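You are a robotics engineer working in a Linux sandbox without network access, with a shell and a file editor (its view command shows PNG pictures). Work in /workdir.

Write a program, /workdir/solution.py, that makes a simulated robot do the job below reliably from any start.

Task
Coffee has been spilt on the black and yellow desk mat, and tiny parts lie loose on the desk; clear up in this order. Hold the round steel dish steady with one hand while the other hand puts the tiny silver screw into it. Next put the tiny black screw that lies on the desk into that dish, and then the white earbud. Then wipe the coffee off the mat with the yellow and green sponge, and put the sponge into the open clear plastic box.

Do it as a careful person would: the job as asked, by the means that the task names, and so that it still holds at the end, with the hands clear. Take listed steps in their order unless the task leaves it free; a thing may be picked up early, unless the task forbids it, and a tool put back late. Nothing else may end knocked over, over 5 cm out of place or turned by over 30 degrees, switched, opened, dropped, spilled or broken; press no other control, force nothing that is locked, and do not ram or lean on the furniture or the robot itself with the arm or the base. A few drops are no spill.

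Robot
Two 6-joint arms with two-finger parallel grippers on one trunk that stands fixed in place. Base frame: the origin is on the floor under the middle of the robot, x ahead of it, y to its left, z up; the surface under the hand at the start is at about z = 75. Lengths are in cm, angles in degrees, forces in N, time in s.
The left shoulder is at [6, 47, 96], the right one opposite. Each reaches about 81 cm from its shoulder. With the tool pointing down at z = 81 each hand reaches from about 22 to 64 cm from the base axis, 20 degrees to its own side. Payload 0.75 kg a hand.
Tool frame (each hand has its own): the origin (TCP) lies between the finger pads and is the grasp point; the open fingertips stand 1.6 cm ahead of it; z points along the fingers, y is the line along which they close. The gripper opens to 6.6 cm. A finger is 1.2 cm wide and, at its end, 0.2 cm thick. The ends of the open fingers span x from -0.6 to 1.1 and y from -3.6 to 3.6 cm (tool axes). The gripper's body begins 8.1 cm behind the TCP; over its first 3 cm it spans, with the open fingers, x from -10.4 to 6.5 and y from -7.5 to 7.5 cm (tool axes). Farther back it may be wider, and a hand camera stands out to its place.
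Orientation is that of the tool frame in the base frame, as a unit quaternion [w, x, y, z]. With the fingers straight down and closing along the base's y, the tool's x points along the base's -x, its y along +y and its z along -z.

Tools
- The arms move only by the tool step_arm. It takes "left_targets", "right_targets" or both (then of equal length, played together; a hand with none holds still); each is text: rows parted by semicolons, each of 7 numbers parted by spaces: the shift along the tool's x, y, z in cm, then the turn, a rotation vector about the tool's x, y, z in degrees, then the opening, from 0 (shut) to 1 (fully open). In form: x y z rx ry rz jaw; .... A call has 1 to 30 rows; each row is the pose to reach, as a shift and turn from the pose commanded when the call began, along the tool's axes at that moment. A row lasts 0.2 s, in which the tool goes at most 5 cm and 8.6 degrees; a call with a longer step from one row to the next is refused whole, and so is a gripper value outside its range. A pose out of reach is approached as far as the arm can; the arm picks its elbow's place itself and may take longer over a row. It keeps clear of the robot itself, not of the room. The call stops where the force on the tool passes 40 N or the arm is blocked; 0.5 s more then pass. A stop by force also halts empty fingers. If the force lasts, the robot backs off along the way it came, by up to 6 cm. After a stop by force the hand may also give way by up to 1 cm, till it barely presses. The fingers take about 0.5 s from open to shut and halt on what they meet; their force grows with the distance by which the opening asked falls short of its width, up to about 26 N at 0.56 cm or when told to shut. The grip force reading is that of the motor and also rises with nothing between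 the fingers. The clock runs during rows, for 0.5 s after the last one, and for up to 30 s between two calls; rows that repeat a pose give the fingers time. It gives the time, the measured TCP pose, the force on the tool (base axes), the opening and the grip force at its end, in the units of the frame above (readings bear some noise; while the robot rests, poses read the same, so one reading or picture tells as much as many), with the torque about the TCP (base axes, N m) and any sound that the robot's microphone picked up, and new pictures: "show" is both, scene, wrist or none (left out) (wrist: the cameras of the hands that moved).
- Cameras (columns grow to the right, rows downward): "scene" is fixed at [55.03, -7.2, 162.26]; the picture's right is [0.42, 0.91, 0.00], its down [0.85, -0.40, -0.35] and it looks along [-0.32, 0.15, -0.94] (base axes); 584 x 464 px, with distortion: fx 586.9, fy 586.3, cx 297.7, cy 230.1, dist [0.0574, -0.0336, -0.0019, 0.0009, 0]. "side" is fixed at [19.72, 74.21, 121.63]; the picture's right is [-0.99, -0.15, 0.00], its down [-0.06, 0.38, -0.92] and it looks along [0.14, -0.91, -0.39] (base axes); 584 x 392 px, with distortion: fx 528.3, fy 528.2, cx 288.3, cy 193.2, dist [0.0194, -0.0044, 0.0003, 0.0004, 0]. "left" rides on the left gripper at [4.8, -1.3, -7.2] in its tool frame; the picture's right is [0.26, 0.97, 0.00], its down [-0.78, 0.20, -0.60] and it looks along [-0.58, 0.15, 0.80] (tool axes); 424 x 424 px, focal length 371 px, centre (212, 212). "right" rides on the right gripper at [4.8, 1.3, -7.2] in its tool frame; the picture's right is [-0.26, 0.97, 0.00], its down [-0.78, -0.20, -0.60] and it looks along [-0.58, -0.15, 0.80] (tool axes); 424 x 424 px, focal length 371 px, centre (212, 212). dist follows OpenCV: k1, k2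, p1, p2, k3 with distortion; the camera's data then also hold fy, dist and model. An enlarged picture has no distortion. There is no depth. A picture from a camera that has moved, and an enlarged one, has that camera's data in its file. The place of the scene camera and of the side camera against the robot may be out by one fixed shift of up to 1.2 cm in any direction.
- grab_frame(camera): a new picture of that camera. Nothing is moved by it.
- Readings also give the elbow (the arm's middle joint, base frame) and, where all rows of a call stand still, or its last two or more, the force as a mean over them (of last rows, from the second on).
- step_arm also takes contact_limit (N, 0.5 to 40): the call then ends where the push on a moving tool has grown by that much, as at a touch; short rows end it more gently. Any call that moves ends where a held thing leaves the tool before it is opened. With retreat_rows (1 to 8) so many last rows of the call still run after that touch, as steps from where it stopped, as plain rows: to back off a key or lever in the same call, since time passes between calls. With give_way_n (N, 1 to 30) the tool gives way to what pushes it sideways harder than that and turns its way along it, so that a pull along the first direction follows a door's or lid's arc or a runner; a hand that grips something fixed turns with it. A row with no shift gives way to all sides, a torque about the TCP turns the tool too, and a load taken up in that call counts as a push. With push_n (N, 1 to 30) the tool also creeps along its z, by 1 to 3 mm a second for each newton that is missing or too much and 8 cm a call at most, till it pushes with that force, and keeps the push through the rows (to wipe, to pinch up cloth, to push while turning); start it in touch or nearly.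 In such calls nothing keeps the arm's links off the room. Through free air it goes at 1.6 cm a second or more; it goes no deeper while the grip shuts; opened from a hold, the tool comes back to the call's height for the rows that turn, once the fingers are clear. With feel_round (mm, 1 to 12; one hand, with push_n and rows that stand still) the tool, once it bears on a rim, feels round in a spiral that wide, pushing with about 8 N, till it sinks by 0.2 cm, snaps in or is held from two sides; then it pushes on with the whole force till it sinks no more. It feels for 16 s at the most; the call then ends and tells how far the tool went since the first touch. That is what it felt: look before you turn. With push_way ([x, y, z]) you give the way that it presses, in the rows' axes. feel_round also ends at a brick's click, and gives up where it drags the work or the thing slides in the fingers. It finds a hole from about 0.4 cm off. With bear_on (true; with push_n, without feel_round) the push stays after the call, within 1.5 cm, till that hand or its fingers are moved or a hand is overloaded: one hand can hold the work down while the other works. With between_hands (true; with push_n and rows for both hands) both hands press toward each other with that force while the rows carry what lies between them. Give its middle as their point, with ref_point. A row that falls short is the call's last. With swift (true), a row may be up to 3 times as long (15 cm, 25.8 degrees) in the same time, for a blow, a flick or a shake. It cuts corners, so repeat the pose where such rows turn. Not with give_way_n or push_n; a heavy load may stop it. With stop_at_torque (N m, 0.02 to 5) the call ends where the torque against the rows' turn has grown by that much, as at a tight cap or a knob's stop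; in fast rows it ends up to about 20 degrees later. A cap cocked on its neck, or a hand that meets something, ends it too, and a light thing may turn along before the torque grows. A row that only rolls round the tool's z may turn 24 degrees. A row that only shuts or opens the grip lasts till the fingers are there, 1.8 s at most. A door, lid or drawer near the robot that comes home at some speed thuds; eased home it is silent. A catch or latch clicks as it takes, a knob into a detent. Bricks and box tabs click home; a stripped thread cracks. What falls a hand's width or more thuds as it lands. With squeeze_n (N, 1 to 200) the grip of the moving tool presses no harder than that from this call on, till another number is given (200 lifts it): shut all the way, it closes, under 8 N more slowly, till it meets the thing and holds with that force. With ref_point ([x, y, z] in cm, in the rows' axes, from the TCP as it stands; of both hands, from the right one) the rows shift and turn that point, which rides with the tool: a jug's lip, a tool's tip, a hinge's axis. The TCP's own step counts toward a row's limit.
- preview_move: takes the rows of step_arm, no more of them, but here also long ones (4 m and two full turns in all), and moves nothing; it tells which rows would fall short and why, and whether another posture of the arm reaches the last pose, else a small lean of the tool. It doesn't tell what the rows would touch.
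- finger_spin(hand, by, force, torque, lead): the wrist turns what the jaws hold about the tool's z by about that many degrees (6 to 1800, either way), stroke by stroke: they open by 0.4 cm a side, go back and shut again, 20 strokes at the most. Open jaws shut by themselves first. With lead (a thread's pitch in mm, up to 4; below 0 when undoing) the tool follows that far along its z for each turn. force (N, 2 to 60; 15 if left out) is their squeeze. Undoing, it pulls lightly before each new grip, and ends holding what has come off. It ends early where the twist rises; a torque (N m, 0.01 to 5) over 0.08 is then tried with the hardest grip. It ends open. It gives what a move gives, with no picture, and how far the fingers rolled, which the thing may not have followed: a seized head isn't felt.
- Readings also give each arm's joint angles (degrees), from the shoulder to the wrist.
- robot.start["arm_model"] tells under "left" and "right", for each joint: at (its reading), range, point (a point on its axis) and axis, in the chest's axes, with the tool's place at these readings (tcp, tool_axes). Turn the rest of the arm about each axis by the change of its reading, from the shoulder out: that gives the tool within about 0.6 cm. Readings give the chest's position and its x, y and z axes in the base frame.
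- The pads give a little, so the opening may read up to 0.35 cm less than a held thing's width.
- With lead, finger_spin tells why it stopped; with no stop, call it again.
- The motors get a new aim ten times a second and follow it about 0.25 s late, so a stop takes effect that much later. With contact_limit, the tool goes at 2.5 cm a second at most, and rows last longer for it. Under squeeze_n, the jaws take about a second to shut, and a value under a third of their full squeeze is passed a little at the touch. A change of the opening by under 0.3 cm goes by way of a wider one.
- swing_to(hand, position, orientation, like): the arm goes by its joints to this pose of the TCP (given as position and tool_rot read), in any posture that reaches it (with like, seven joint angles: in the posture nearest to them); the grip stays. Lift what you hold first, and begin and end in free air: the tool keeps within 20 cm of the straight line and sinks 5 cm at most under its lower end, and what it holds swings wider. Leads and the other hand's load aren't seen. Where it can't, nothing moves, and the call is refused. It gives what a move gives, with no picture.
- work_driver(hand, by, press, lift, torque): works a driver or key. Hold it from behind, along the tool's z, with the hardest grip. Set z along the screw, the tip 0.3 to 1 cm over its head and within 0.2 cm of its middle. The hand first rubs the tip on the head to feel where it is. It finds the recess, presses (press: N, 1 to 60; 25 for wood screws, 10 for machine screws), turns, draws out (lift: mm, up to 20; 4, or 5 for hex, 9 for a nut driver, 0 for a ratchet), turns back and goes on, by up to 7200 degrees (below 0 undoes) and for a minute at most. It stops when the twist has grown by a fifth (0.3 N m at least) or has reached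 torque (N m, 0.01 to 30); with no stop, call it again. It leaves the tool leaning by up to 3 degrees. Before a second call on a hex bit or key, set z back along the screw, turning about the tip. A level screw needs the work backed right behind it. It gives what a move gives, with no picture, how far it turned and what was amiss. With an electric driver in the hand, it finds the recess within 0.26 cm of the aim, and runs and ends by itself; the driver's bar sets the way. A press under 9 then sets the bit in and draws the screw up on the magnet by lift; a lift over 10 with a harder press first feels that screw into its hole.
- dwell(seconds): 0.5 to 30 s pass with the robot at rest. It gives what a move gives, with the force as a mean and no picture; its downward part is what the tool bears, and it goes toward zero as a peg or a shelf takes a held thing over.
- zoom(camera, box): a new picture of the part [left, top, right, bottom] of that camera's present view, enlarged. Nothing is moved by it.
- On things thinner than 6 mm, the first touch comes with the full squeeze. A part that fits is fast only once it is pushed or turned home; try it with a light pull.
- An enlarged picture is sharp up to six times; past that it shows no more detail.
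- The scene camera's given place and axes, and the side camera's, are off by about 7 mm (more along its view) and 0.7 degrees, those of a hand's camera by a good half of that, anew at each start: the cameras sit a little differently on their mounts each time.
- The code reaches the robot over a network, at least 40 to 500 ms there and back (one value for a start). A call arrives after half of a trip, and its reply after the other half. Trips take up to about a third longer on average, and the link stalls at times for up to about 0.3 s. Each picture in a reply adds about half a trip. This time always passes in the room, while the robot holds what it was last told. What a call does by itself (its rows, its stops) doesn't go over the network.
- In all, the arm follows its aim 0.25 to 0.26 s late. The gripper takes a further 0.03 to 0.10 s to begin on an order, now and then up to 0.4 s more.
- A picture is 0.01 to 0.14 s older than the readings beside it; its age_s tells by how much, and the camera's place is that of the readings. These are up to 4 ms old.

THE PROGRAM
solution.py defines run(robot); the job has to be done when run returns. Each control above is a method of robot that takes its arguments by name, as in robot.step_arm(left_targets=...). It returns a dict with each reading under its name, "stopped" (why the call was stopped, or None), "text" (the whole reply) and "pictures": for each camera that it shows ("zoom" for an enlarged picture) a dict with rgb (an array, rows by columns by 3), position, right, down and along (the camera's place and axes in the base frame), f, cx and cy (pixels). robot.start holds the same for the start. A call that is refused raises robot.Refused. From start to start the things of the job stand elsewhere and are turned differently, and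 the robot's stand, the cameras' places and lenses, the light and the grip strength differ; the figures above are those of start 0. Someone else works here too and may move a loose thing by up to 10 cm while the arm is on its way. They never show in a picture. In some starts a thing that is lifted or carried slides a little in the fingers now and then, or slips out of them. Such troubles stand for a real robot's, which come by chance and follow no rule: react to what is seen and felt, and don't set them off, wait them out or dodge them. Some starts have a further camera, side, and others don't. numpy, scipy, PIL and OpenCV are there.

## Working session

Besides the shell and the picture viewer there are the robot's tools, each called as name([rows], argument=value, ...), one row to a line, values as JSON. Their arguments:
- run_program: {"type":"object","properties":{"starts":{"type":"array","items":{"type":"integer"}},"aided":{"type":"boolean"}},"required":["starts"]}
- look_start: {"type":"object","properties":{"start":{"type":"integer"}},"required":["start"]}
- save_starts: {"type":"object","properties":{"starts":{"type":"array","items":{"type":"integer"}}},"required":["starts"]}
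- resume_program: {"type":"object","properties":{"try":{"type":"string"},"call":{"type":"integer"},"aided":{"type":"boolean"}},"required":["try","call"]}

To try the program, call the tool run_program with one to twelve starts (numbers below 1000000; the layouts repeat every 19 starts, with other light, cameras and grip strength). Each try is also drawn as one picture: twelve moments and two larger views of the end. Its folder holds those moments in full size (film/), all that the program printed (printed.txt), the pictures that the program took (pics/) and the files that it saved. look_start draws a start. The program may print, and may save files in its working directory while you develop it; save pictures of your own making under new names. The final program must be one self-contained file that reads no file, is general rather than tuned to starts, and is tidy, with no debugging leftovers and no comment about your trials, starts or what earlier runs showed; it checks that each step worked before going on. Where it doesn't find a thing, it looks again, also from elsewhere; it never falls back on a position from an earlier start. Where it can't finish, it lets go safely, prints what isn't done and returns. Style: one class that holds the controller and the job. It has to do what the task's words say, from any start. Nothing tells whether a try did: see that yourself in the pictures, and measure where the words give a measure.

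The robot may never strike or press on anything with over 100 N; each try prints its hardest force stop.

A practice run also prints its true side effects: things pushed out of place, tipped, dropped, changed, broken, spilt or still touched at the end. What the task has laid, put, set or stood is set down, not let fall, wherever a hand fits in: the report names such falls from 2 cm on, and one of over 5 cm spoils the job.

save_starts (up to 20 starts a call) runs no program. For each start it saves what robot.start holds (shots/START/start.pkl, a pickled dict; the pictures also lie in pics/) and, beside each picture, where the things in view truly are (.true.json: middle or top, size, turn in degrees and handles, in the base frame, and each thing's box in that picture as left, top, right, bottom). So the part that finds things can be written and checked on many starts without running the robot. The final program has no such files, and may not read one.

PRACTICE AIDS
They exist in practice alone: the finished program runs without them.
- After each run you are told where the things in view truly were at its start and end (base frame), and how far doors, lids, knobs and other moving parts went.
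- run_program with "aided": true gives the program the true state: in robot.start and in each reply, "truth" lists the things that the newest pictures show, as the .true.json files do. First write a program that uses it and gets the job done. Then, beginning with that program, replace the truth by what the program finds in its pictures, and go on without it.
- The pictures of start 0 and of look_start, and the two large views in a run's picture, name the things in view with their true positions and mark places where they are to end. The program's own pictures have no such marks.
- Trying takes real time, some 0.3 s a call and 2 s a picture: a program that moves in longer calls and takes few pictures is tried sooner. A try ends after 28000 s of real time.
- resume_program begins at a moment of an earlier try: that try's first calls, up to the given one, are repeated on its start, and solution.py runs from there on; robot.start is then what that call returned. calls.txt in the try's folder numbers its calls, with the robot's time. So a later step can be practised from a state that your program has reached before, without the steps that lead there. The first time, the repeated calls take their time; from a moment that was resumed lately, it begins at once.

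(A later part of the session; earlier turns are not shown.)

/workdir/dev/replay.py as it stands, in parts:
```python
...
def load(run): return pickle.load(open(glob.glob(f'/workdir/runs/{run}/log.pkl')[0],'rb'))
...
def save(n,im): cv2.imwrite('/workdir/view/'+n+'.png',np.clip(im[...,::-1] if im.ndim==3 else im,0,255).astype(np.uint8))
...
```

View /workdir/view/a.png

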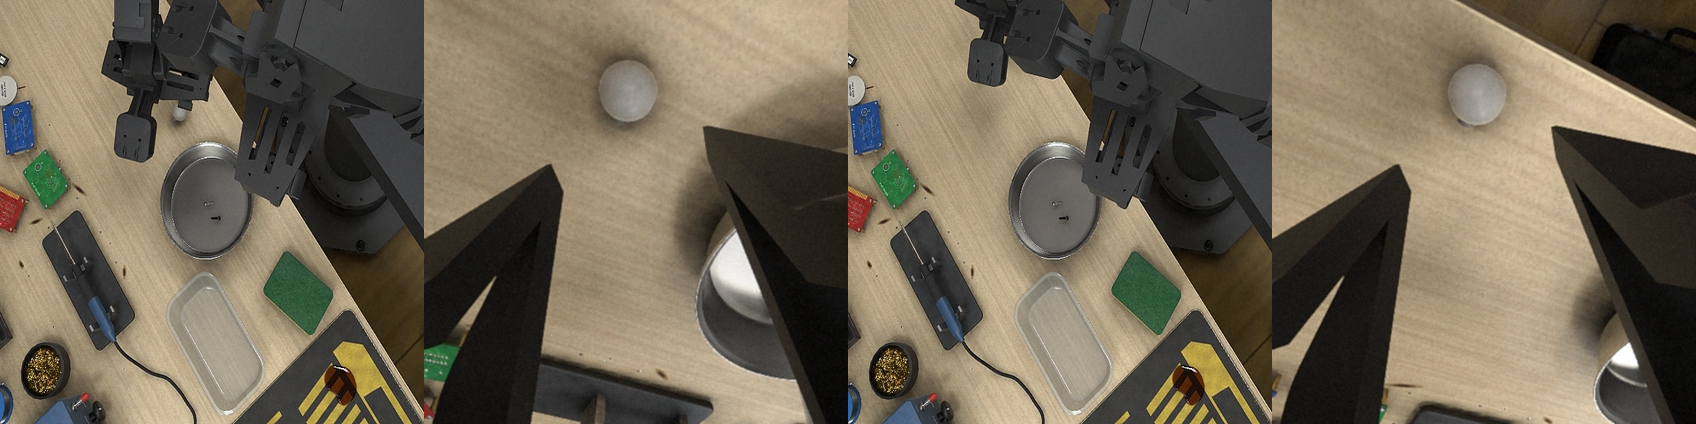

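```bash
cd /workdir; cp solution.py cache/final_038.py; cat > solution.py <<'EOF'
def run(robot):
    r = robot.grab_frame(camera="right")
    print(robot.start["right_position"], robot.start["right_grip_width"], [(t["name"], t["centre"]) for t in r["truth"] if t["name"] == "earbud"])
    r = robot.grab_frame(camera="left")
    print([(t["name"], t["centre"]) for t in r["truth"] if t["name"] == "earbud"])
EOF
sed -n 108,124p runs/038_start1014/calls.txt
```

```text
108 244.3 s zoom
109 244.5 s zoom
110 244.6 s zoom
111 251.0 s step_arm
112 254.9 s step_arm
113 257.3 s step_arm
114 257.4 s zoom
115 257.5 s grab_frame
116 257.6 s grab_frame
117 260.1 s step_arm
118 262.1 s step_arm
119 265.6 s step_arm
120 271.4 s step_arm
121 274.2 s step_arm
122 278.6 s step_arm
123 281.6 s step_arm
124 282.6 s dwell
```

resume_program(try="038_start1010", call=118, aided=true)

```text
start 1010: the program ran to its end; ended at 302 s after 2 calls; force stops 0; side effects: sponge was laid on the spill, not wiped over it; picture: runs/039_start1010/film.png
truly, at the start (base frame, cm): steel parts dish middle [41.0, 1.0, 77.1], turned -90.0 degrees; case screw middle [35.0, 10.5, 75.3], turned 150.0 degrees; parts dish top [41.0, 1.0, 76.4], turned -90.0 degrees; case screw middle [41.8, 12.3, 75.3], turned -38.0 degrees; earbud middle [37.8, -12.5, 76.1], turned 61.0 degrees; sponge middle [36.6, 18.9, 76.6]; screw tub top [50.0, 16.0, 75.4], turned -90.0 degrees; parts box middle [50.0, 16.0, 78.0], turned -90.0 degrees; soldering iron middle [62.2, -2.8, 78.8], turned -90.0 degrees; iron stand middle [62.2, -3.3, 77.3], turned -90.0 degrees; circuit board middle [60.6, -18.2, 76.0], turned -86.0 degrees; soldering station switch middle [68.7, 9.6, 82.0], turned to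 -0.0 degrees (shut 0.0, open 44.0); circuit board middle [60.6, -27.2, 76.0], turned -114.0 degrees; temperature dial middle [68.8, 11.6, 78.1], turned to 0.0 degrees (shut 0.0, open 270.0); opened home computer middle [45.3, 56.0, 78.9], turned -37.0 degrees; circuit board middle [68.4, -19.6, 76.0], turned -59.0 degrees
truly, at the end (base frame, cm): steel parts dish middle [41.0, 1.0, 77.1], turned -91.0 degrees; case screw middle [41.0, 1.0, 76.7], turned 153.0 degrees; parts dish top [41.0, 1.0, 76.4], turned -91.0 degrees; case screw middle [41.3, 3.2, 76.7], turned -38.0 degrees; earbud middle [32.7, -19.0, 76.1], turned 58.0 degrees; sponge middle [36.6, 18.9, 76.6]; screw tub top [50.0, 16.0, 75.4], turned -90.0 degrees; circuit board middle [60.6, -18.2, 76.0], turned -86.0 degrees; iron stand middle [62.2, -3.3, 77.3], turned -90.0 degrees; soldering iron middle [62.2, -2.8, 78.8], turned -90.0 degrees; circuit board middle [60.6, -27.2, 76.0], turned -114.0 degrees; parts box middle [50.0, 16.0, 78.0], turned -90.0 degrees; solder wick middle [59.4, -33.6, 75.4], turned -115.0 degrees; circuit board middle [68.4, -19.6, 76.0], turned -59.0 degrees; memory chip middle [58.4, -38.8, 75.3], turned -66.0 degrees; memory chip middle [57.9, -43.9, 75.3], turned -102.0 degrees
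truly, parts that move: soldering station switch turns from 0 (shut) to 44 (open) degrees: -0 at the start, -0 to -0 on the way, -0 at the end; temperature dial turns from 0 (shut) to 270 (open) degrees: 0 at the start, 0 to 0 on the way, 0 at the end; right key slides from 0 (shut) to 4 (open) mm: -0 at the start, -0 to -0 on the way, -0 at the end; down key slides from 0 (shut) to 4 (open) mm: -0 at the start, -0 to -0 on the way, -0 at the end; eraser timer dial turns from 0 (shut) to 270 (open) degrees: 0 at the start, 0 to 0 on the way, 0 at the end
[38.01, -12.43, 78.6] 4.38 [('earbud', [32.7, -19.0, 76.1])]
[('earbud', [32.7, -19.0, 76.1])]
```

```bash
cd /workdir; cp cache/final_038.py solution.py; cat > dev/mats.py <<'EOF'
import sys,glob
from PIL import Image,ImageDraw
runs=sorted(glob.glob('/workdir/runs/'+sys.argv[1]+'_*'))
S=(400,318)
W=Image.new('RGB',(S[0]*4,S[1]*((len(runs)+3)//4)))
for i,r in enumerate(runs):
    f=sorted(glob.glob(r+'/film/*.png'))
    m=Image.open(f[-1]).convert('RGB').resize(S,Image.LANCZOS); ImageDraw.Draw(m).text((3,3),r.split('start')[-1],fill='red')
    W.paste(m,(S[0]*(i%4),S[1]*(i//4)))
W.save('/workdir/view/a.png')
EOF
python3 dev/mats.py 038
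```

```text
(no output)
```

View /workdir/view/a.png

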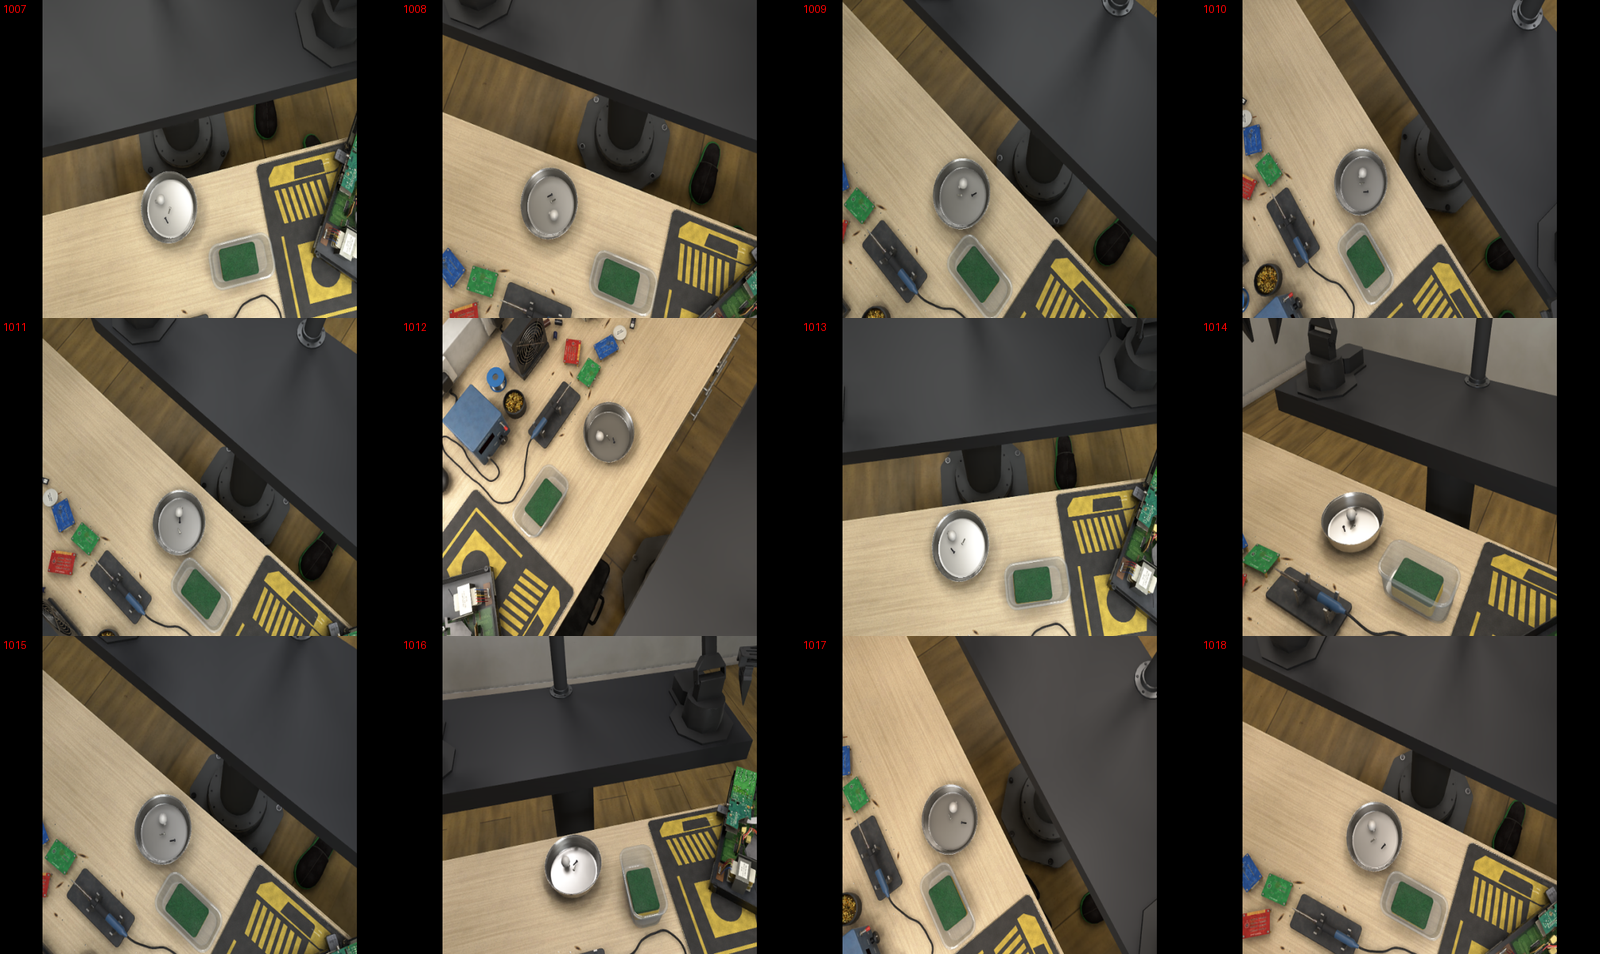

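run_program(starts=[1019,1020,1021,1022,1023,1024,1025,374761,668265,224682,826648,530117])

```text
start 1019: the program ran to its end; ended at 408 s after 167 calls; force stops 0; side effects: none; picture: runs/040_start1019/film.png
truly, at the start (base frame, cm): steel parts dish middle [46.0, 1.0, 77.1], turned -90.0 degrees; case screw middle [35.8, 7.3, 75.3], turned -40.0 degrees; parts dish top [46.0, 1.0, 76.4], turned -90.0 degrees; case screw middle [35.7, 4.8, 75.3], turned -11.0 degrees; earbud middle [37.5, -11.4, 76.1], turned -120.0 degrees; sponge middle [43.4, 19.4, 76.6]; screw tub top [55.0, 16.0, 75.4], turned -90.0 degrees; parts box middle [55.0, 16.0, 78.0], turned -90.0 degrees; video adapter cover middle [39.3, 47.9, 77.6], turned -37.0 degrees
truly, at the end (base frame, cm): steel parts dish middle [46.0, 0.9, 77.1], turned -90.0 degrees; case screw middle [46.6, 0.7, 76.7], turned -41.0 degrees; parts dish top [46.0, 0.9, 76.4], turned -90.0 degrees; case screw middle [46.2, 3.5, 76.7], turned -41.0 degrees; earbud middle [44.5, -0.3, 77.5], turned -120.0 degrees; sponge middle [55.0, 15.3, 77.0]; screw tub top [55.0, 16.0, 75.4], turned -90.0 degrees; video adapter cover middle [39.3, 47.9, 77.6], turned -37.0 degrees; opened home computer middle [50.3, 56.0, 78.9], turned -37.0 degrees; memory chip middle [62.9, -43.9, 75.3], turned -102.0 degrees; desk mat middle [54.9, 70.0, 75.1], turned -90.0 degrees; memory chip middle [63.4, -38.8, 75.3], turned -66.0 degrees
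truly, parts that move: soldering station switch turns from 0 (shut) to 44 (open) degrees: -0 at the start, -0 to -0 on the way, -0 at the end; temperature dial turns from 0 (shut) to 270 (open) degrees: 0 at the start, 0 to 0 on the way, 0 at the end; right key slides from 0 (shut) to 4 (open) mm: -0 at the start, -0 to -0 on the way, -0 at the end
The desk is cleared.

start 1020: the program ran to its end; ended at 399 s after 165 calls; force stops 0; side effects: none; picture: runs/040_start1020/film.png
truly, at the start (base frame, cm): steel parts dish middle [41.0, -4.0, 77.1], turned -90.0 degrees; case screw middle [39.7, 8.5, 75.3], turned 59.0 degrees; parts dish top [41.0, -4.0, 76.4], turned -90.0 degrees; case screw middle [32.3, 6.0, 75.3], turned -4.0 degrees; earbud middle [34.9, -26.6, 76.1], turned 65.0 degrees; sponge middle [38.9, 15.2, 76.6]; screw tub top [50.0, 11.0, 75.4], turned -90.0 degrees; parts box middle [50.0, 11.0, 78.0], turned -90.0 degrees; soldering iron middle [62.2, -7.8, 78.8], turned -90.0 degrees; iron stand middle [62.2, -8.2, 77.3], turned -90.0 degrees; video adapter cover middle [34.3, 42.9, 77.6], turned -37.0 degrees; circuit board middle [60.6, -23.2, 76.0], turned -86.0 degrees; soldering station switch middle [68.7, 4.6, 82.0], turned to -0.0 degrees (shut 0.0, open 44.0); circuit board middle [60.6, -32.2, 76.0], turned -114.0 degrees; opened home computer middle [45.3, 51.0, 78.9], turned -37.0 degrees; temperature dial middle [68.8, 6.6, 78.1], turned to 0.0 degrees (shut 0.0, open 270.0)
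truly, at the end (base frame, cm): steel parts dish middle [40.9, -3.9, 77.1], turned -90.0 degrees; case screw middle [41.2, -3.5, 76.7], turned 55.0 degrees; parts dish top [40.9, -3.9, 76.4], turned -90.0 degrees; case screw middle [39.4, -2.6, 76.7], turned -33.0 degrees; earbud middle [39.1, -6.0, 77.5], turned 64.0 degrees; sponge middle [50.1, 10.3, 77.0]; screw tub top [50.0, 11.0, 75.4], turned -90.0 degrees; video adapter cover middle [34.3, 42.9, 77.6], turned -37.0 degrees; opened home computer middle [45.3, 51.0, 78.9], turned -37.0 degrees; desk mat middle [49.9, 65.0, 75.1], turned -90.0 degrees; memory chip middle [57.9, -48.9, 75.3], turned -102.0 degrees; memory chip middle [58.4, -43.8, 75.3], turned -66.0 degrees; solder wick middle [59.5, -38.5, 75.4], turned -115.0 degrees; memory chip middle [62.2, -46.2, 75.3], turned -128.0 degrees
truly, parts that move: soldering station switch turns from 0 (shut) to 44 (open) degrees: -0 at the start, -0 to -0 on the way, -0 at the end; temperature dial turns from 0 (shut) to 270 (open) degrees: 0 at the start, 0 to 0 on the way, 0 at the end; right key slides from 0 (shut) to 4 (open) mm: -0 at the start, -0 to -0 on the way, -0 at the end; down key slides from 0 (shut) to 4 (open) mm: -0 at the start, -0 to -0 on the way, -0 at the end; left key slides from 0 (shut) to 4 (open) mm: -0 at the start, -0 to -0 on the way, -0 at the end
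The desk is cleared.

start 1021: the program ran to its end; ended at 429 s after 164 calls; force stops 0; side effects: none; picture: runs/040_start1021/film.png
truly, at the start (base frame, cm): steel parts dish middle [40.8, -10.4, 77.1], turned 0.0 degrees; case screw middle [31.2, -5.4, 75.3], turned -18.0 degrees; parts dish top [40.8, -10.4, 76.4], turned 0.0 degrees; case screw middle [40.0, 7.1, 75.3], turned 171.0 degrees; earbud middle [47.0, -25.3, 76.1], turned -74.0 degrees; sponge middle [36.0, 13.6, 76.6]; screw tub top [50.0, 11.0, 75.4], turned -90.0 degrees; parts box middle [50.0, 11.0, 78.0], turned -90.0 degrees; soldering iron middle [62.2, -7.8, 78.8], turned -90.0 degrees; iron stand middle [62.2, -8.2, 77.3], turned -90.0 degrees; circuit board middle [60.6, -23.2, 76.0], turned -86.0 degrees; circuit board middle [60.6, -32.2, 76.0], turned -114.0 degrees; soldering station switch middle [68.7, 4.6, 82.0], turned to -0.0 degrees (shut 0.0, open 44.0); circuit board middle [68.4, -24.6, 76.0], turned -59.0 degrees; video adapter cover middle [34.3, 42.9, 77.6], turned -37.0 degrees
truly, at the end (base frame, cm): steel parts dish middle [40.5, -10.6, 77.1], turned 4.0 degrees; case screw middle [41.4, -10.0, 76.6], turned -13.0 degrees; parts dish top [40.5, -10.6, 76.4], turned 4.0 degrees; case screw middle [38.0, -8.1, 76.7], turned 136.0 degrees; earbud middle [38.9, -12.3, 77.5], turned -73.0 degrees; sponge middle [49.9, 10.8, 77.0]; screw tub top [50.0, 11.0, 75.4], turned -90.0 degrees; video adapter cover middle [34.3, 42.9, 77.6], turned -37.0 degrees; opened home computer middle [45.3, 51.0, 78.9], turned -37.0 degrees; desk mat middle [49.9, 65.0, 75.1], turned -90.0 degrees; memory chip middle [57.9, -48.9, 75.3], turned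 -102.0 degrees; memory chip middle [58.4, -43.8, 75.3], turned -66.0 degrees; solder wick middle [59.5, -38.5, 75.4], turned -115.0 degrees; memory chip middle [62.2, -46.2, 75.3], turned -128.0 degrees
truly, parts that move: soldering station switch turns from 0 (shut) to 44 (open) degrees: -0 at the start, -0 to -0 on the way, -0 at the end; right key slides from 0 (shut) to 4 (open) mm: -0 at the start, -0 to -0 on the way, -0 at the end; down key slides from 0 (shut) to 4 (open) mm: -0 at the start, -0 to -0 on the way, -0 at the end; temperature dial turns from 0 (shut) to 270 (open) degrees: 0 at the start, 0 to 0 on the way, 0 at the end; left key slides from 0 (shut) to 4 (open) mm: -0 at the start, -0 to -0 on the way, -0 at the end; fan rotor turns from 0 (shut) to 360 (open) degrees: 0 at the start, 0 to 0 on the way, 0 at the end; eraser timer dial turns from 0 (shut) to 270 (open) degrees: 0 at the start, 0 to 0 on the way, 0 at the end; second ctrl key slides from 0 (shut) to 4 (open) mm: -0 at the start, -0 to -0 on the way, -0 at the end
The desk is cleared.

start 1022: the program ran to its end; ended at 495 s after 232 calls; force stops 0; side effects: none; picture: runs/040_start1022/film.png
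truly, at the start (base frame, cm): steel parts dish middle [46.0, 1.0, 77.1], turned -90.0 degrees; case screw middle [41.7, 11.7, 75.3], turned -173.0 degrees; parts dish top [46.0, 1.0, 76.4], turned -90.0 degrees; case screw middle [44.6, 11.1, 75.3], turned 164.0 degrees; earbud middle [45.6, -24.4, 76.1], turned -27.0 degrees; sponge middle [41.9, 18.4, 76.6]; screw tub top [55.0, 16.0, 75.4], turned -90.0 degrees; parts box middle [55.0, 16.0, 78.0], turned -90.0 degrees; circuit board middle [65.6, -18.2, 76.0], turned -86.0 degrees; soldering iron middle [67.2, -2.8, 78.8], turned -90.0 degrees; video adapter cover middle [39.3, 47.9, 77.6], turned -37.0 degrees; iron stand middle [67.2, -3.2, 77.3], turned -90.0 degrees; circuit board middle [65.6, -27.2, 76.0], turned -114.0 degrees
truly, at the end (base frame, cm): steel parts dish middle [46.1, 1.1, 77.1], turned -91.0 degrees; case screw middle [45.8, 1.1, 76.7], turned 155.0 degrees; parts dish top [46.1, 1.1, 76.4], turned -91.0 degrees; case screw middle [46.1, 4.3, 76.6], turned 145.0 degrees; earbud middle [46.1, -1.5, 77.5], turned 6.0 degrees; sponge middle [55.0, 15.1, 77.0]; screw tub top [55.0, 16.0, 75.4], turned -90.0 degrees; video adapter cover middle [39.3, 47.9, 77.6], turned -37.0 degrees; opened home computer middle [50.3, 56.0, 78.9], turned -37.0 degrees; memory chip middle [62.9, -43.9, 75.3], turned -102.0 degrees; desk mat middle [54.9, 70.0, 75.1], turned -90.0 degrees
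truly, parts that move: soldering station switch turns from 0 (shut) to 44 (open) degrees: -0 at the start, -0 to -0 on the way, -0 at the end; temperature dial turns from 0 (shut) to 270 (open) degrees: 0 at the start, 0 to 0 on the way, 0 at the end; right key slides from 0 (shut) to 4 (open) mm: -0 at the start, -0 to -0 on the way, -0 at the end; down key slides from 0 (shut) to 4 (open) mm: -0 at the start, -0 to -0 on the way, -0 at the end; eraser timer dial turns from 0 (shut) to 270 (open) degrees: 0 at the start, 0 to 0 on the way, 0 at the end
Setback: the earbud is not seen where it was
The desk is cleared.

start 1023: the program ran to its end; ended at 415 s after 165 calls; force stops 0; side effects: none; picture: runs/040_start1023/film.png
truly, at the start (base frame, cm): steel parts dish middle [37.6, -4.4, 77.1], turned -110.0 degrees; case screw middle [31.6, 10.7, 75.3], turned -83.0 degrees; parts dish top [37.6, -4.4, 76.4], turned -110.0 degrees; case screw middle [40.5, 13.6, 75.3], turned 147.0 degrees; earbud middle [51.7, -13.8, 76.1], turned -177.0 degrees; sponge middle [36.0, 20.0, 76.6]; screw tub top [50.0, 16.0, 75.4], turned -90.0 degrees; parts box middle [50.0, 16.0, 78.0], turned -90.0 degrees; video adapter cover middle [34.3, 47.9, 77.6], turned -37.0 degrees; soldering iron middle [62.2, -2.8, 78.8], turned -90.0 degrees; circuit board middle [60.6, -18.2, 76.0], turned -86.0 degrees; iron stand middle [62.2, -3.2, 77.3], turned -90.0 degrees; opened home computer middle [45.3, 56.0, 78.9], turned -37.0 degrees; soldering station switch middle [68.7, 9.6, 82.0], turned to -0.0 degrees (shut 0.0, open 44.0); circuit board middle [60.6, -27.2, 76.0], turned -114.0 degrees; temperature dial middle [68.8, 11.6, 78.1], turned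 to 0.0 degrees (shut 0.0, open 270.0)
truly, at the end (base frame, cm): steel parts dish middle [36.9, -4.4, 77.1], turned -104.0 degrees; case screw middle [38.0, -4.9, 76.7], turned -49.0 degrees; parts dish top [36.9, -4.4, 76.4], turned -104.0 degrees; case screw middle [34.4, -2.5, 76.7], turned 153.0 degrees; earbud middle [35.5, -6.2, 77.5], turned -177.0 degrees; sponge middle [49.9, 15.6, 77.0]; screw tub top [49.9, 16.0, 75.4], turned -90.0 degrees; opened home computer middle [45.3, 56.0, 78.9], turned -37.0 degrees; video adapter cover middle [34.3, 47.9, 77.6], turned -37.0 degrees; desk mat middle [49.9, 70.0, 75.1], turned -90.0 degrees; right key middle [73.6, 37.5, 77.6], slid to -0.0 (shut 0.0, open 0.4); memory chip middle [57.9, -43.9, 75.3], turned -102.0 degrees; parts box middle [49.9, 16.0, 78.0], turned -90.0 degrees; memory chip middle [58.4, -38.8, 75.3], turned -66.0 degrees; computer select key middle [53.9, 81.1, 78.0], slid to -0.0 (shut 0.0, open 0.4); computer graph key middle [52.2, 82.8, 78.0], slid to -0.0 (shut 0.0, open 0.4)
truly, parts that move: soldering station switch turns from 0 (shut) to 44 (open) degrees: -0 at the start, -0 to -0 on the way, -0 at the end; temperature dial turns from 0 (shut) to 270 (open) degrees: 0 at the start, 0 to 0 on the way, 0 at the end; fn key slides from 0 (shut) to 4 (open) mm: -0 at the start, -0 to -0 on the way, -0 at the end; second ctrl key slides from 0 (shut) to 4 (open) mm: -0 at the start, -0 to -0 on the way, -0 at the end; left key slides from 0 (shut) to 4 (open) mm: -0 at the start, -0 to -0 on the way, -0 at the end; down key slides from 0 (shut) to 4 (open) mm: -0 at the start, -0 to -0 on the way, -0 at the end; space key slides from 0 (shut) to 4 (open) mm: -0 at the start, -0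 to -0 on the way, -0 at the end; right key slides from 0 (shut) to 4 (open) mm: -0 at the start, -0 to -0 on the way, -0 at the end
The desk is cleared.

start 1024: the program ran to its end; ended at 546 s after 239 calls; force stops 0; side effects: none; picture: runs/040_start1024/film.png
truly, at the start (base frame, cm): steel parts dish middle [46.0, -9.0, 77.1], turned -90.0 degrees; case screw middle [36.3, -9.9, 75.3], turned 143.0 degrees; parts dish top [46.0, -9.0, 76.4], turned -90.0 degrees; case screw middle [43.8, 1.9, 75.3], turned 76.0 degrees; earbud middle [49.2, -35.2, 76.1], turned -88.0 degrees; sponge middle [43.2, 8.1, 76.6]; screw tub top [55.0, 6.0, 75.4], turned -90.0 degrees; video adapter cover middle [39.3, 37.9, 77.6], turned -37.0 degrees; parts box middle [55.0, 6.0, 78.0], turned -90.0 degrees; opened home computer middle [50.3, 46.0, 78.9], turned -37.0 degrees; soldering station switch middle [73.7, -0.4, 82.0], turned to -0.0 degrees (shut 0.0, open 44.0); iron cord middle [74.7, 10.1, 75.5]; temperature dial middle [73.8, 1.6, 78.1], turned to 0.0 degrees (shut 0.0, open 270.0)
truly, at the end (base frame, cm): steel parts dish middle [46.2, -8.9, 77.1], turned -92.0 degrees; case screw middle [45.2, -8.4, 76.7], turned 150.0 degrees; parts dish top [46.2, -8.9, 76.4], turned -92.0 degrees; case screw middle [48.1, -10.6, 76.7], turned 53.0 degrees; earbud middle [44.2, -10.8, 77.5], turned -89.0 degrees; sponge middle [54.9, 5.6, 77.0]; screw tub top [55.0, 6.0, 75.4], turned -90.0 degrees; video adapter cover middle [39.3, 37.9, 77.6], turned -37.0 degrees; opened home computer middle [50.3, 46.0, 78.9], turned -37.0 degrees; desk mat middle [54.9, 60.0, 75.1], turned -90.0 degrees; memory chip middle [62.9, -53.9, 75.3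], turned -102.0 degrees; memory chip middle [63.4, -48.8, 75.3], turned -66.0 degrees
truly, parts that move: soldering station switch turns from 0 (shut) to 44 (open) degrees: -0 at the start, -0 to -0 on the way, -0 at the end; temperature dial turns from 0 (shut) to 270 (open) degrees: 0 at the start, 0 to 0 on the way, 0 at the end; right key slides from 0 (shut) to 4 (open) mm: -0 at the start, -0 to -0 on the way, -0 at the end; down key slides from 0 (shut) to 4 (open) mm: -0 at the start, -0 to -0 on the way, -0 at the end; left key slides from 0 (shut) to 4 (open) mm: -0 at the start, -0 to -0 on the way, -0 at the end; second ctrl key slides from 0 (shut) to 4 (open) mm: -0 at the start, -0 to -0 on the way, -0 at the end; end key slides from 0 (shut) to 4 (open) mm: -0 at the start, -0 to -0 on the way, -0 at the end
Setback: the fingers missed the earbud
The desk is cleared.

start 1025: the program ran to its end; ended at 405 s after 166 calls; force stops 0; side effects: none; picture: runs/040_start1025/film.png
truly, at the start (base frame, cm): steel parts dish middle [41.0, -4.0, 77.1], turned -90.0 degrees; case screw middle [33.2, 5.5, 75.3], turned -43.0 degrees; parts dish top [41.0, -4.0, 76.4], turned -90.0 degrees; case screw middle [43.1, 7.8, 75.3], turned 28.0 degrees; earbud middle [33.2, -16.2, 76.1], turned 139.0 degrees; sponge middle [34.8, 13.7, 76.6]; screw tub top [50.0, 11.0, 75.4], turned -90.0 degrees; parts box middle [50.0, 11.0, 78.0], turned -90.0 degrees; soldering iron middle [62.2, -7.8, 78.8], turned -90.0 degrees; iron stand middle [62.2, -8.2, 77.3], turned -90.0 degrees; circuit board middle [60.6, -23.2, 76.0], turned -86.0 degrees; video adapter cover middle [34.3, 42.9, 77.6], turned -37.0 degrees; circuit board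 middle [60.6, -32.2, 76.0], turned -114.0 degrees; soldering station switch middle [68.7, 4.6, 82.0], turned to -0.0 degrees (shut 0.0, open 44.0); circuit board middle [68.4, -24.6, 76.0], turned -59.0 degrees
truly, at the end (base frame, cm): steel parts dish middle [41.1, -4.0, 77.1], turned -91.0 degrees; case screw middle [41.5, -4.5, 76.6], turned -48.0 degrees; parts dish top [41.1, -4.0, 76.4], turned -91.0 degrees; case screw middle [40.8, -1.0, 76.7], turned 119.0 degrees; earbud middle [39.1, -5.8, 77.5], turned 135.0 degrees; sponge middle [49.9, 10.6, 77.0]; screw tub top [50.0, 11.0, 75.4], turned -90.0 degrees; video adapter cover middle [34.3, 42.9, 77.6], turned -37.0 degrees; opened home computer middle [45.3, 51.0, 78.9], turned -37.0 degrees; desk mat middle [49.9, 65.0, 75.1], turned -90.0 degrees; memory chip middle [57.9, -48.9, 75.3], turned -102.0 degrees; memory chip middle [58.4, -43.8, 75.3], turned -66.0 degrees; solder wick middle [59.5, -38.5, 75.4], turned -115.0 degrees; memory chip middle [62.2, -46.2, 75.3], turned -128.0 degrees
truly, parts that move: soldering station switch turns from 0 (shut) to 44 (open) degrees: -0 at the start, -0 to -0 on the way, -0 at the end; right key slides from 0 (shut) to 4 (open) mm: -0 at the start, -0 to -0 on the way, -0 at the end; down key slides from 0 (shut) to 4 (open) mm: -0 at the start, -0 to -0 on the way, -0 at the end; temperature dial turns from 0 (shut) to 270 (open) degrees: 0 at the start, 0 to 0 on the way, 0 at the end; left key slides from 0 (shut) to 4 (open) mm: -0 at the start, -0 to -0 on the way, -0 at the end; end key slides from 0 (shut) to 4 (open) mm: -0 at the start, -0 to -0 on the way, -0 at the end
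The desk is cleared.

start 374761: the program ran to its end; ended at 380 s after 166 calls; force stops 0; side effects: none; picture: runs/040_start374761/film.png
truly, at the start (base frame, cm): steel parts dish middle [45.6, -8.4, 77.1], turned -106.0 degrees; case screw middle [36.7, 10.9, 75.3], turned -149.0 degrees; parts dish top [45.6, -8.4, 76.4], turned -106.0 degrees; case screw middle [43.2, 11.6, 75.3], turned 24.0 degrees; earbud middle [32.1, -13.3, 76.1], turned 22.0 degrees; sponge middle [38.9, 19.6, 76.6]; screw tub top [50.0, 16.0, 75.4], turned -90.0 degrees; soldering iron middle [62.2, -2.8, 78.8], turned -90.0 degrees; circuit board middle [60.6, -18.2, 76.0], turned -86.0 degrees; parts box middle [50.0, 16.0, 78.0], turned -90.0 degrees; iron stand middle [62.2, -3.2, 77.3], turned -90.0 degrees; circuit board middle [60.6, -27.2, 76.0], turned -114.0 degrees; circuit board middle [68.4, -19.6, 76.0], turned -59.0 degrees; solder wick middle [59.5, -33.5, 75.4], turned -115.0 degrees; soldering station switch middle [68.7, 9.6, 82.0], turned to -0.0 degrees (shut 0.0, open 44.0)
truly, at the end (base frame, cm): steel parts dish middle [45.3, -8.6, 77.1], turned -103.0 degrees; case screw middle [45.0, -8.0, 76.7], turned 161.0 degrees; parts dish top [45.3, -8.6, 76.4], turned -103.0 degrees; case screw middle [43.7, -8.6, 76.7], turned -36.0 degrees; earbud middle [47.3, -6.8, 77.5], turned 23.0 degrees; sponge middle [49.9, 15.2, 77.0]; screw tub top [50.0, 16.0, 75.4], turned -90.0 degrees; memory chip middle [57.9, -43.9, 75.3], turned -102.0 degrees; memory chip middle [58.4, -38.8, 75.3], turned -66.0 degrees; desk mat middle [49.9, 70.0, 75.1], turned -90.0 degrees; memory chip middle [62.2, -41.2, 75.3], turned -128.0 degrees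; solder wick middle [59.5, -33.5, 75.4], turned -115.0 degrees; copy socket lever middle [66.7, -55.4, 80.4], turned to 0.0 degrees (shut 0.0, open 80.0)
truly, parts that move: soldering station switch turns from 0 (shut) to 44 (open) degrees: -0 at the start, -0 to -0 on the way, -0 at the end; temperature dial turns from 0 (shut) to 270 (open) degrees: 0 at the start, 0 to 0 on the way, 0 at the end; right key slides from 0 (shut) to 4 (open) mm: -0 at the start, -0 to -0 on the way, -0 at the end; down key slides from 0 (shut) to 4 (open) mm: -0 at the start, -0 to -0 on the way, -0 at the end; fume fan switch turns from 0 (shut) to 44 (open) degrees: -0 at the start, -0 to -0 on the way, -0 at the end; copy socket lever turns from 0 (shut) to 80 (open) degrees: 0 at the start, 0 to 0 on the way, 0 at the end
The desk is cleared.

start 668265: the program ran to its end; ended at 448 s after 165 calls; force stops 0; side effects: none; picture: runs/040_start668265/film.png
truly, at the start (base frame, cm): steel parts dish middle [37.6, -4.4, 77.1], turned -110.0 degrees; case screw middle [31.6, 10.7, 75.3], turned -83.0 degrees; parts dish top [37.6, -4.4, 76.4], turned -110.0 degrees; case screw middle [40.5, 13.6, 75.3], turned 147.0 degrees; earbud middle [51.7, -13.8, 76.1], turned -177.0 degrees; sponge middle [36.0, 20.0, 76.6]; screw tub top [50.0, 16.0, 75.4], turned -90.0 degrees; video adapter cover middle [34.3, 47.9, 77.6], turned -37.0 degrees; parts box middle [50.0, 16.0, 78.0], turned -90.0 degrees; opened home computer middle [45.3, 56.0, 78.9], turned -37.0 degrees; soldering iron middle [62.2, -2.8, 78.8], turned -90.0 degrees; iron stand middle [62.2, -3.3, 77.3], turned -90.0 degrees; circuit board middle [60.6, -18.2, 76.0], turned -86.0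 degrees
truly, at the end (base frame, cm): steel parts dish middle [36.9, -4.4, 77.1], turned -103.0 degrees; case screw middle [38.0, -4.9, 76.7], turned -46.0 degrees; parts dish top [36.9, -4.4, 76.4], turned -103.0 degrees; case screw middle [34.6, -2.2, 76.6], turned 144.0 degrees; earbud middle [35.3, -6.1, 77.5], turned -177.0 degrees; sponge middle [49.9, 15.3, 77.0]; screw tub top [50.0, 16.0, 75.4], turned -90.0 degrees; video adapter cover middle [34.3, 47.9, 77.6], turned -37.0 degrees; opened home computer middle [45.3, 56.0, 78.9], turned -37.0 degrees; memory chip middle [57.9, -43.9, 75.3], turned -102.0 degrees; memory chip middle [58.4, -38.8, 75.3], turned -66.0 degrees; desk mat middle [49.9, 70.0, 75.1], turned -90.0 degrees; memory chip middle [62.2, -41.2, 75.3], turned -128.0 degrees; solder wick middle [59.4, -33.6, 75.4], turned -115.0 degrees
truly, parts that move: soldering station switch turns from 0 (shut) to 44 (open) degrees: -0 at the start, -0 to -0 on the way, -0 at the end; temperature dial turns from 0 (shut) to 270 (open) degrees: 0 at the start, 0 to 0 on the way, 0 at the end; right key slides from 0 (shut) to 4 (open) mm: -0 at the start, -0 to -0 on the way, -0 at the end; fan rotor turns from 0 (shut) to 360 (open) degrees: 0 at the start, 0 to 0 on the way, 0 at the end; down key slides from 0 (shut) to 4 (open) mm: -0 at the start, -0 to -0 on the way, -0 at the end; left key slides from 0 (shut) to 4 (open) mm: -0 at the start, -0 to -0 on the way, -0 at the end; second ctrl key slides from 0 (shut) to 4 (open) mm: -0 at the start, -0 to -0 on the way, -0 at the end; end key slides from 0 (shut) to 4 (open) mm: -0 at the start, -0 to -0 on the way, -0 at the end
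The desk is cleared.

start 224682: the program ran to its end; ended at 374 s after 163 calls; force stops 0; side effects: none; picture: runs/040_start224682/film.png
truly, at the start (base frame, cm): steel parts dish middle [43.9, -9.6, 77.1], turned -146.0 degrees; case screw middle [38.4, 7.6, 75.3], turned -45.0 degrees; parts dish top [43.9, -9.6, 76.4], turned -146.0 degrees; case screw middle [34.7, 5.3, 75.3], turned 81.0 degrees; earbud middle [34.9, -25.6, 76.1], turned -151.0 degrees; sponge middle [35.1, 14.2, 76.6]; screw tub top [50.0, 11.0, 75.4], turned -90.0 degrees; parts box middle [50.0, 11.0, 78.0], turned -90.0 degrees; soldering iron middle [62.2, -7.8, 78.8], turned -90.0 degrees; iron stand middle [62.2, -8.2, 77.3], turned -90.0 degrees; circuit board middle [60.6, -23.2, 76.0], turned -86.0 degrees; video adapter cover middle [34.3, 42.9, 77.6], turned -37.0 degrees; circuit board middle [60.6, -32.2, 76.0], turned -114.0 degrees; soldering station switch middle [68.7, 4.6, 82.0], turned to -0.0 degrees (shut 0.0, open 44.0); circuit board middle [68.4, -24.6, 76.0], turned -59.0 degrees
truly, at the end (base frame, cm): steel parts dish middle [44.2, -9.7, 77.1], turned -149.0 degrees; case screw middle [44.8, -9.9, 76.7], turned -5.0 degrees; parts dish top [44.2, -9.7, 76.4], turned -149.0 degrees; case screw middle [44.0, -6.7, 76.7], turned 51.0 degrees; earbud middle [41.9, -11.6, 77.5], turned -142.0 degrees; sponge middle [50.0, 10.5, 77.0]; screw tub top [50.0, 11.0, 75.4], turned -90.0 degrees; video adapter cover middle [34.3, 42.9, 77.6], turned -37.0 degrees; opened home computer middle [45.3, 51.0, 78.9], turned -37.0 degrees; desk mat middle [49.9, 65.0, 75.1], turned -90.0 degrees; memory chip middle [57.9, -48.9, 75.3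], turned -102.0 degrees; memory chip middle [58.4, -43.8, 75.3], turned -66.0 degrees; solder wick middle [59.5, -38.5, 75.4], turned -115.0 degrees; memory chip middle [62.2, -46.2, 75.3], turned -128.0 degrees
truly, parts that move: soldering station switch turns from 0 (shut) to 44 (open) degrees: -0 at the start, -0 to -0 on the way, -0 at the end; right key slides from 0 (shut) to 4 (open) mm: -0 at the start, -0 to -0 on the way, -0 at the end; temperature dial turns from 0 (shut) to 270 (open) degrees: 0 at the start, 0 to 0 on the way, 0 at the end; down key slides from 0 (shut) to 4 (open) mm: -0 at the start, -0 to -0 on the way, -0 at the end; left key slides from 0 (shut) to 4 (open) mm: -0 at the start, -0 to -0 on the way, -0 at the end; fume fan switch turns from 0 (shut) to 44 (open) degrees: -0 at the start, -0 to -0 on the way, -0 at the end; second ctrl key slides from 0 (shut) to 4 (open) mm: -0 at the start, -0 to -0 on the way, -0 at the end
The desk is cleared.

start 826648: the program ran to its end; ended at 413 s after 166 calls; force stops 0; side effects: none; picture: runs/040_start826648/film.png
truly, at the start (base frame, cm): steel parts dish middle [46.0, 1.0, 77.1], turned -90.0 degrees; case screw middle [41.7, 11.7, 75.3], turned -173.0 degrees; parts dish top [46.0, 1.0, 76.4], turned -90.0 degrees; case screw middle [44.6, 11.1, 75.3], turned 164.0 degrees; earbud middle [45.6, -24.4, 76.1], turned -27.0 degrees; sponge middle [41.9, 18.4, 76.6]; screw tub top [55.0, 16.0, 75.4], turned -90.0 degrees; parts box middle [55.0, 16.0, 78.0], turned -90.0 degrees; soldering iron middle [67.2, -2.8, 78.8], turned -90.0 degrees; iron stand middle [67.2, -3.2, 77.3], turned -90.0 degrees; circuit board middle [65.6, -18.2, 76.0],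 turned -86.0 degrees; circuit board middle [65.6, -27.2, 76.0], turned -114.0 degrees
truly, at the end (base frame, cm): steel parts dish middle [45.9, 1.0, 77.1], turned -90.0 degrees; case screw middle [45.7, 1.1, 76.7], turned 155.0 degrees; parts dish top [45.9, 1.0, 76.4], turned -90.0 degrees; case screw middle [45.6, 3.9, 76.7], turned 138.0 degrees; earbud middle [46.0, -1.7, 77.5], turned -14.0 degrees; sponge middle [55.0, 15.1, 77.0]; screw tub top [55.0, 16.0, 75.4], turned -90.0 degrees; video adapter cover middle [39.3, 47.9, 77.6], turned -37.0 degrees; opened home computer middle [50.3, 56.0, 78.9], turned -37.0 degrees; memory chip middle [62.9, -43.9, 75.3], turned -102.0 degrees
truly, parts that move: soldering station switch turns from 0 (shut) to 44 (open) degrees: -0 at the start, -0 to -0 on the way, -0 at the end; temperature dial turns from 0 (shut) to 270 (open) degrees: 0 at the start, 0 to 0 on the way, 0 at the end; right key slides from 0 (shut) to 4 (open) mm: -0 at the start, -0 to -0 on the way, -0 at the end; end key slides from 0 (shut) to 4 (open) mm: -0 at the start, -0 to -0 on the way, -0 at the end; down key slides from 0 (shut) to 4 (open) mm: -0 at the start, -0 to -0 on the way, -0 at the end
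The desk is cleared.

start 530117: the program ran to its end; ended at 563 s after 235 calls; force stops 0; side effects: none; picture: runs/040_start530117/film.png
truly, at the start (base frame, cm): steel parts dish middle [46.0, -9.0, 77.1], turned -90.0 degrees; case screw middle [36.3, -9.9, 75.3], turned 143.0 degrees; parts dish top [46.0, -9.0, 76.4], turned -90.0 degrees; case screw middle [43.8, 1.9, 75.3], turned 76.0 degrees; earbud middle [49.2, -35.2, 76.1], turned -88.0 degrees; sponge middle [43.2, 8.1, 76.6]; screw tub top [55.0, 6.0, 75.4], turned -90.0 degrees; parts box middle [55.0, 6.0, 78.0], turned -90.0 degrees; soldering iron middle [67.2, -12.8, 78.8], turned -90.0 degrees; video adapter cover middle [39.3, 37.9, 77.6], turned -37.0 degrees
truly, at the end (base frame, cm): steel parts dish middle [46.1, -9.1, 77.1], turned -90.0 degrees; case screw middle [45.4, -8.4, 76.7], turned 139.0 degrees; parts dish top [46.1, -9.1, 76.4], turned -90.0 degrees; case screw middle [46.4, -11.5, 76.7], turned 45.0 degrees; earbud middle [43.3, -9.1, 77.5], turned -87.0 degrees; sponge middle [55.0, 5.5, 77.0]; screw tub top [54.8, 6.0, 75.4], turned -90.0 degrees; video adapter cover middle [39.3, 37.9, 77.6], turned -37.0 degrees; opened home computer middle [50.3, 46.0, 78.9], turned -37.0 degrees; desk mat middle [54.9, 60.0, 75.1], turned -90.0 degrees; memory chip middle [62.9, -53.9, 75.3], turned -102.0 degrees; memory chip middle [63.4, -48.8, 75.3], turned -66.0 degrees
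truly, parts that move: right key slides from 0 (shut) to 4 (open) mm: -0 at the start, -0 to -0 on the way, -0 at the end; down key slides from 0 (shut) to 4 (open) mm: -0 at the start, -0 to -0 on the way, -0 at the end; left key slides from 0 (shut) to 4 (open) mm: -0 at the start, -0 to -0 on the way, -0 at the end; second ctrl key slides from 0 (shut) to 4 (open) mm: -0 at the start, -0 to -0 on the way, -0 at the end; end key slides from 0 (shut) to 4 (open) mm: -0 at the start, -0 to -0 on the way, -0 at the end; soldering station switch turns from 0 (shut) to 44 (open) degrees: -0 at the start, -0 to -0 on the way, -0 at the end; temperature dial turns from 0 (shut) to 270 (open) degrees: 0 at the start, 0 to 0 on the way, 0 at the end; eraser drawer slides from 0 (shut) to 100 (open) mm: 0 at the start, 0 to 0 on the way, 0 at the end
Setback: the fingers missed the earbud
The desk is cleared.
```

```bash
cd /workdir/runs; python3 - <<'EOF'
from PIL import Image,ImageDraw
import glob,json,os
rows=[]
for r in ('038_start1014','040_start1022','040_start1024','040_start530117'):
    fs=sorted(glob.glob(f'/workdir/runs/{r}/pics/*.png'))
    # hand pictures that follow a zoom and a left picture
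    sel=[fs[i] for i in range(2,len(fs)) if fs[i].endswith('right.png') and fs[i-1].endswith('left.png') and fs[i-2].endswith('zoom.png')]
    print(r,[(os.path.basename(f),json.load(open(f[:-3]+'json'))['position']) for f in sel])
    rows+=sel[-2:]
W=Image.new('RGB',(350*4,350*2))
for i,f in enumerate(rows):
    m=Image.open(f).convert('RGB').resize((350,350)); ImageDraw.Draw(m).text((3,3),f.split('start')[-1],fill='red'); W.paste(m,(350*(i//2),350*(i%2)))
W.save('/workdir/view/b.png')
EOF
python3 ../dev/mats.py 040; sed -n 112,126p 040_start1024/calls.txt | tr '\n' ';'; echo; sed -n 112,126p 040_start530117/calls.txt | tr '\n' ';'
```

```text
038_start1014 [('117_right.png', [31.38, -0.27, 89.42]), ('144_right.png', [30.71, -27.25, 90.4]), ('221_right.png', [30.79, -34.77, 90.49])]
040_start1022 [('145_right.png', [41.95, -26.48, 90.77]), ('218_right.png', [46.48, -30.88, 90.69])]
040_start1024 [('123_right.png', [39.89, -4.98, 89.56]), ('149_right.png', [45.33, -37.1, 90.23]), ('228_right.png', [43.43, -31.88, 90.54])]
040_start530117 [('122_right.png', [41.27, -6.1, 89.28]), ('149_right.png', [45.39, -37.24, 90.84]), ('226_right.png', [49.03, -43.09, 90.69])]
112 262.6 s zoom;113 263.0 s zoom;114 263.3 s zoom;115 270.0 s step_arm;116 274.3 s step_arm;117 277.1 s step_arm;118 277.2 s zoom;119 277.6 s grab_frame;120 277.9 s grab_frame;121 280.5 s step_arm;122 282.8 s step_arm;123 286.5 s step_arm;124 292.4 s step_arm;125 295.6 s step_arm;126 300.3 s step_arm;
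112 269.5 s zoom;113 276.2 s step_arm;114 280.6 s step_arm;115 283.2 s step_arm;116 283.4 s zoom;117 283.8 s grab_frame;118 284.3 s grab_frame;119 287.0 s step_arm;120 289.1 s step_arm;121 292.5 s step_arm;122 298.5 s step_arm;123 301.7 s step_arm;124 306.5 s step_arm;125 309.7 s step_arm;126 310.9 s dwell;
```

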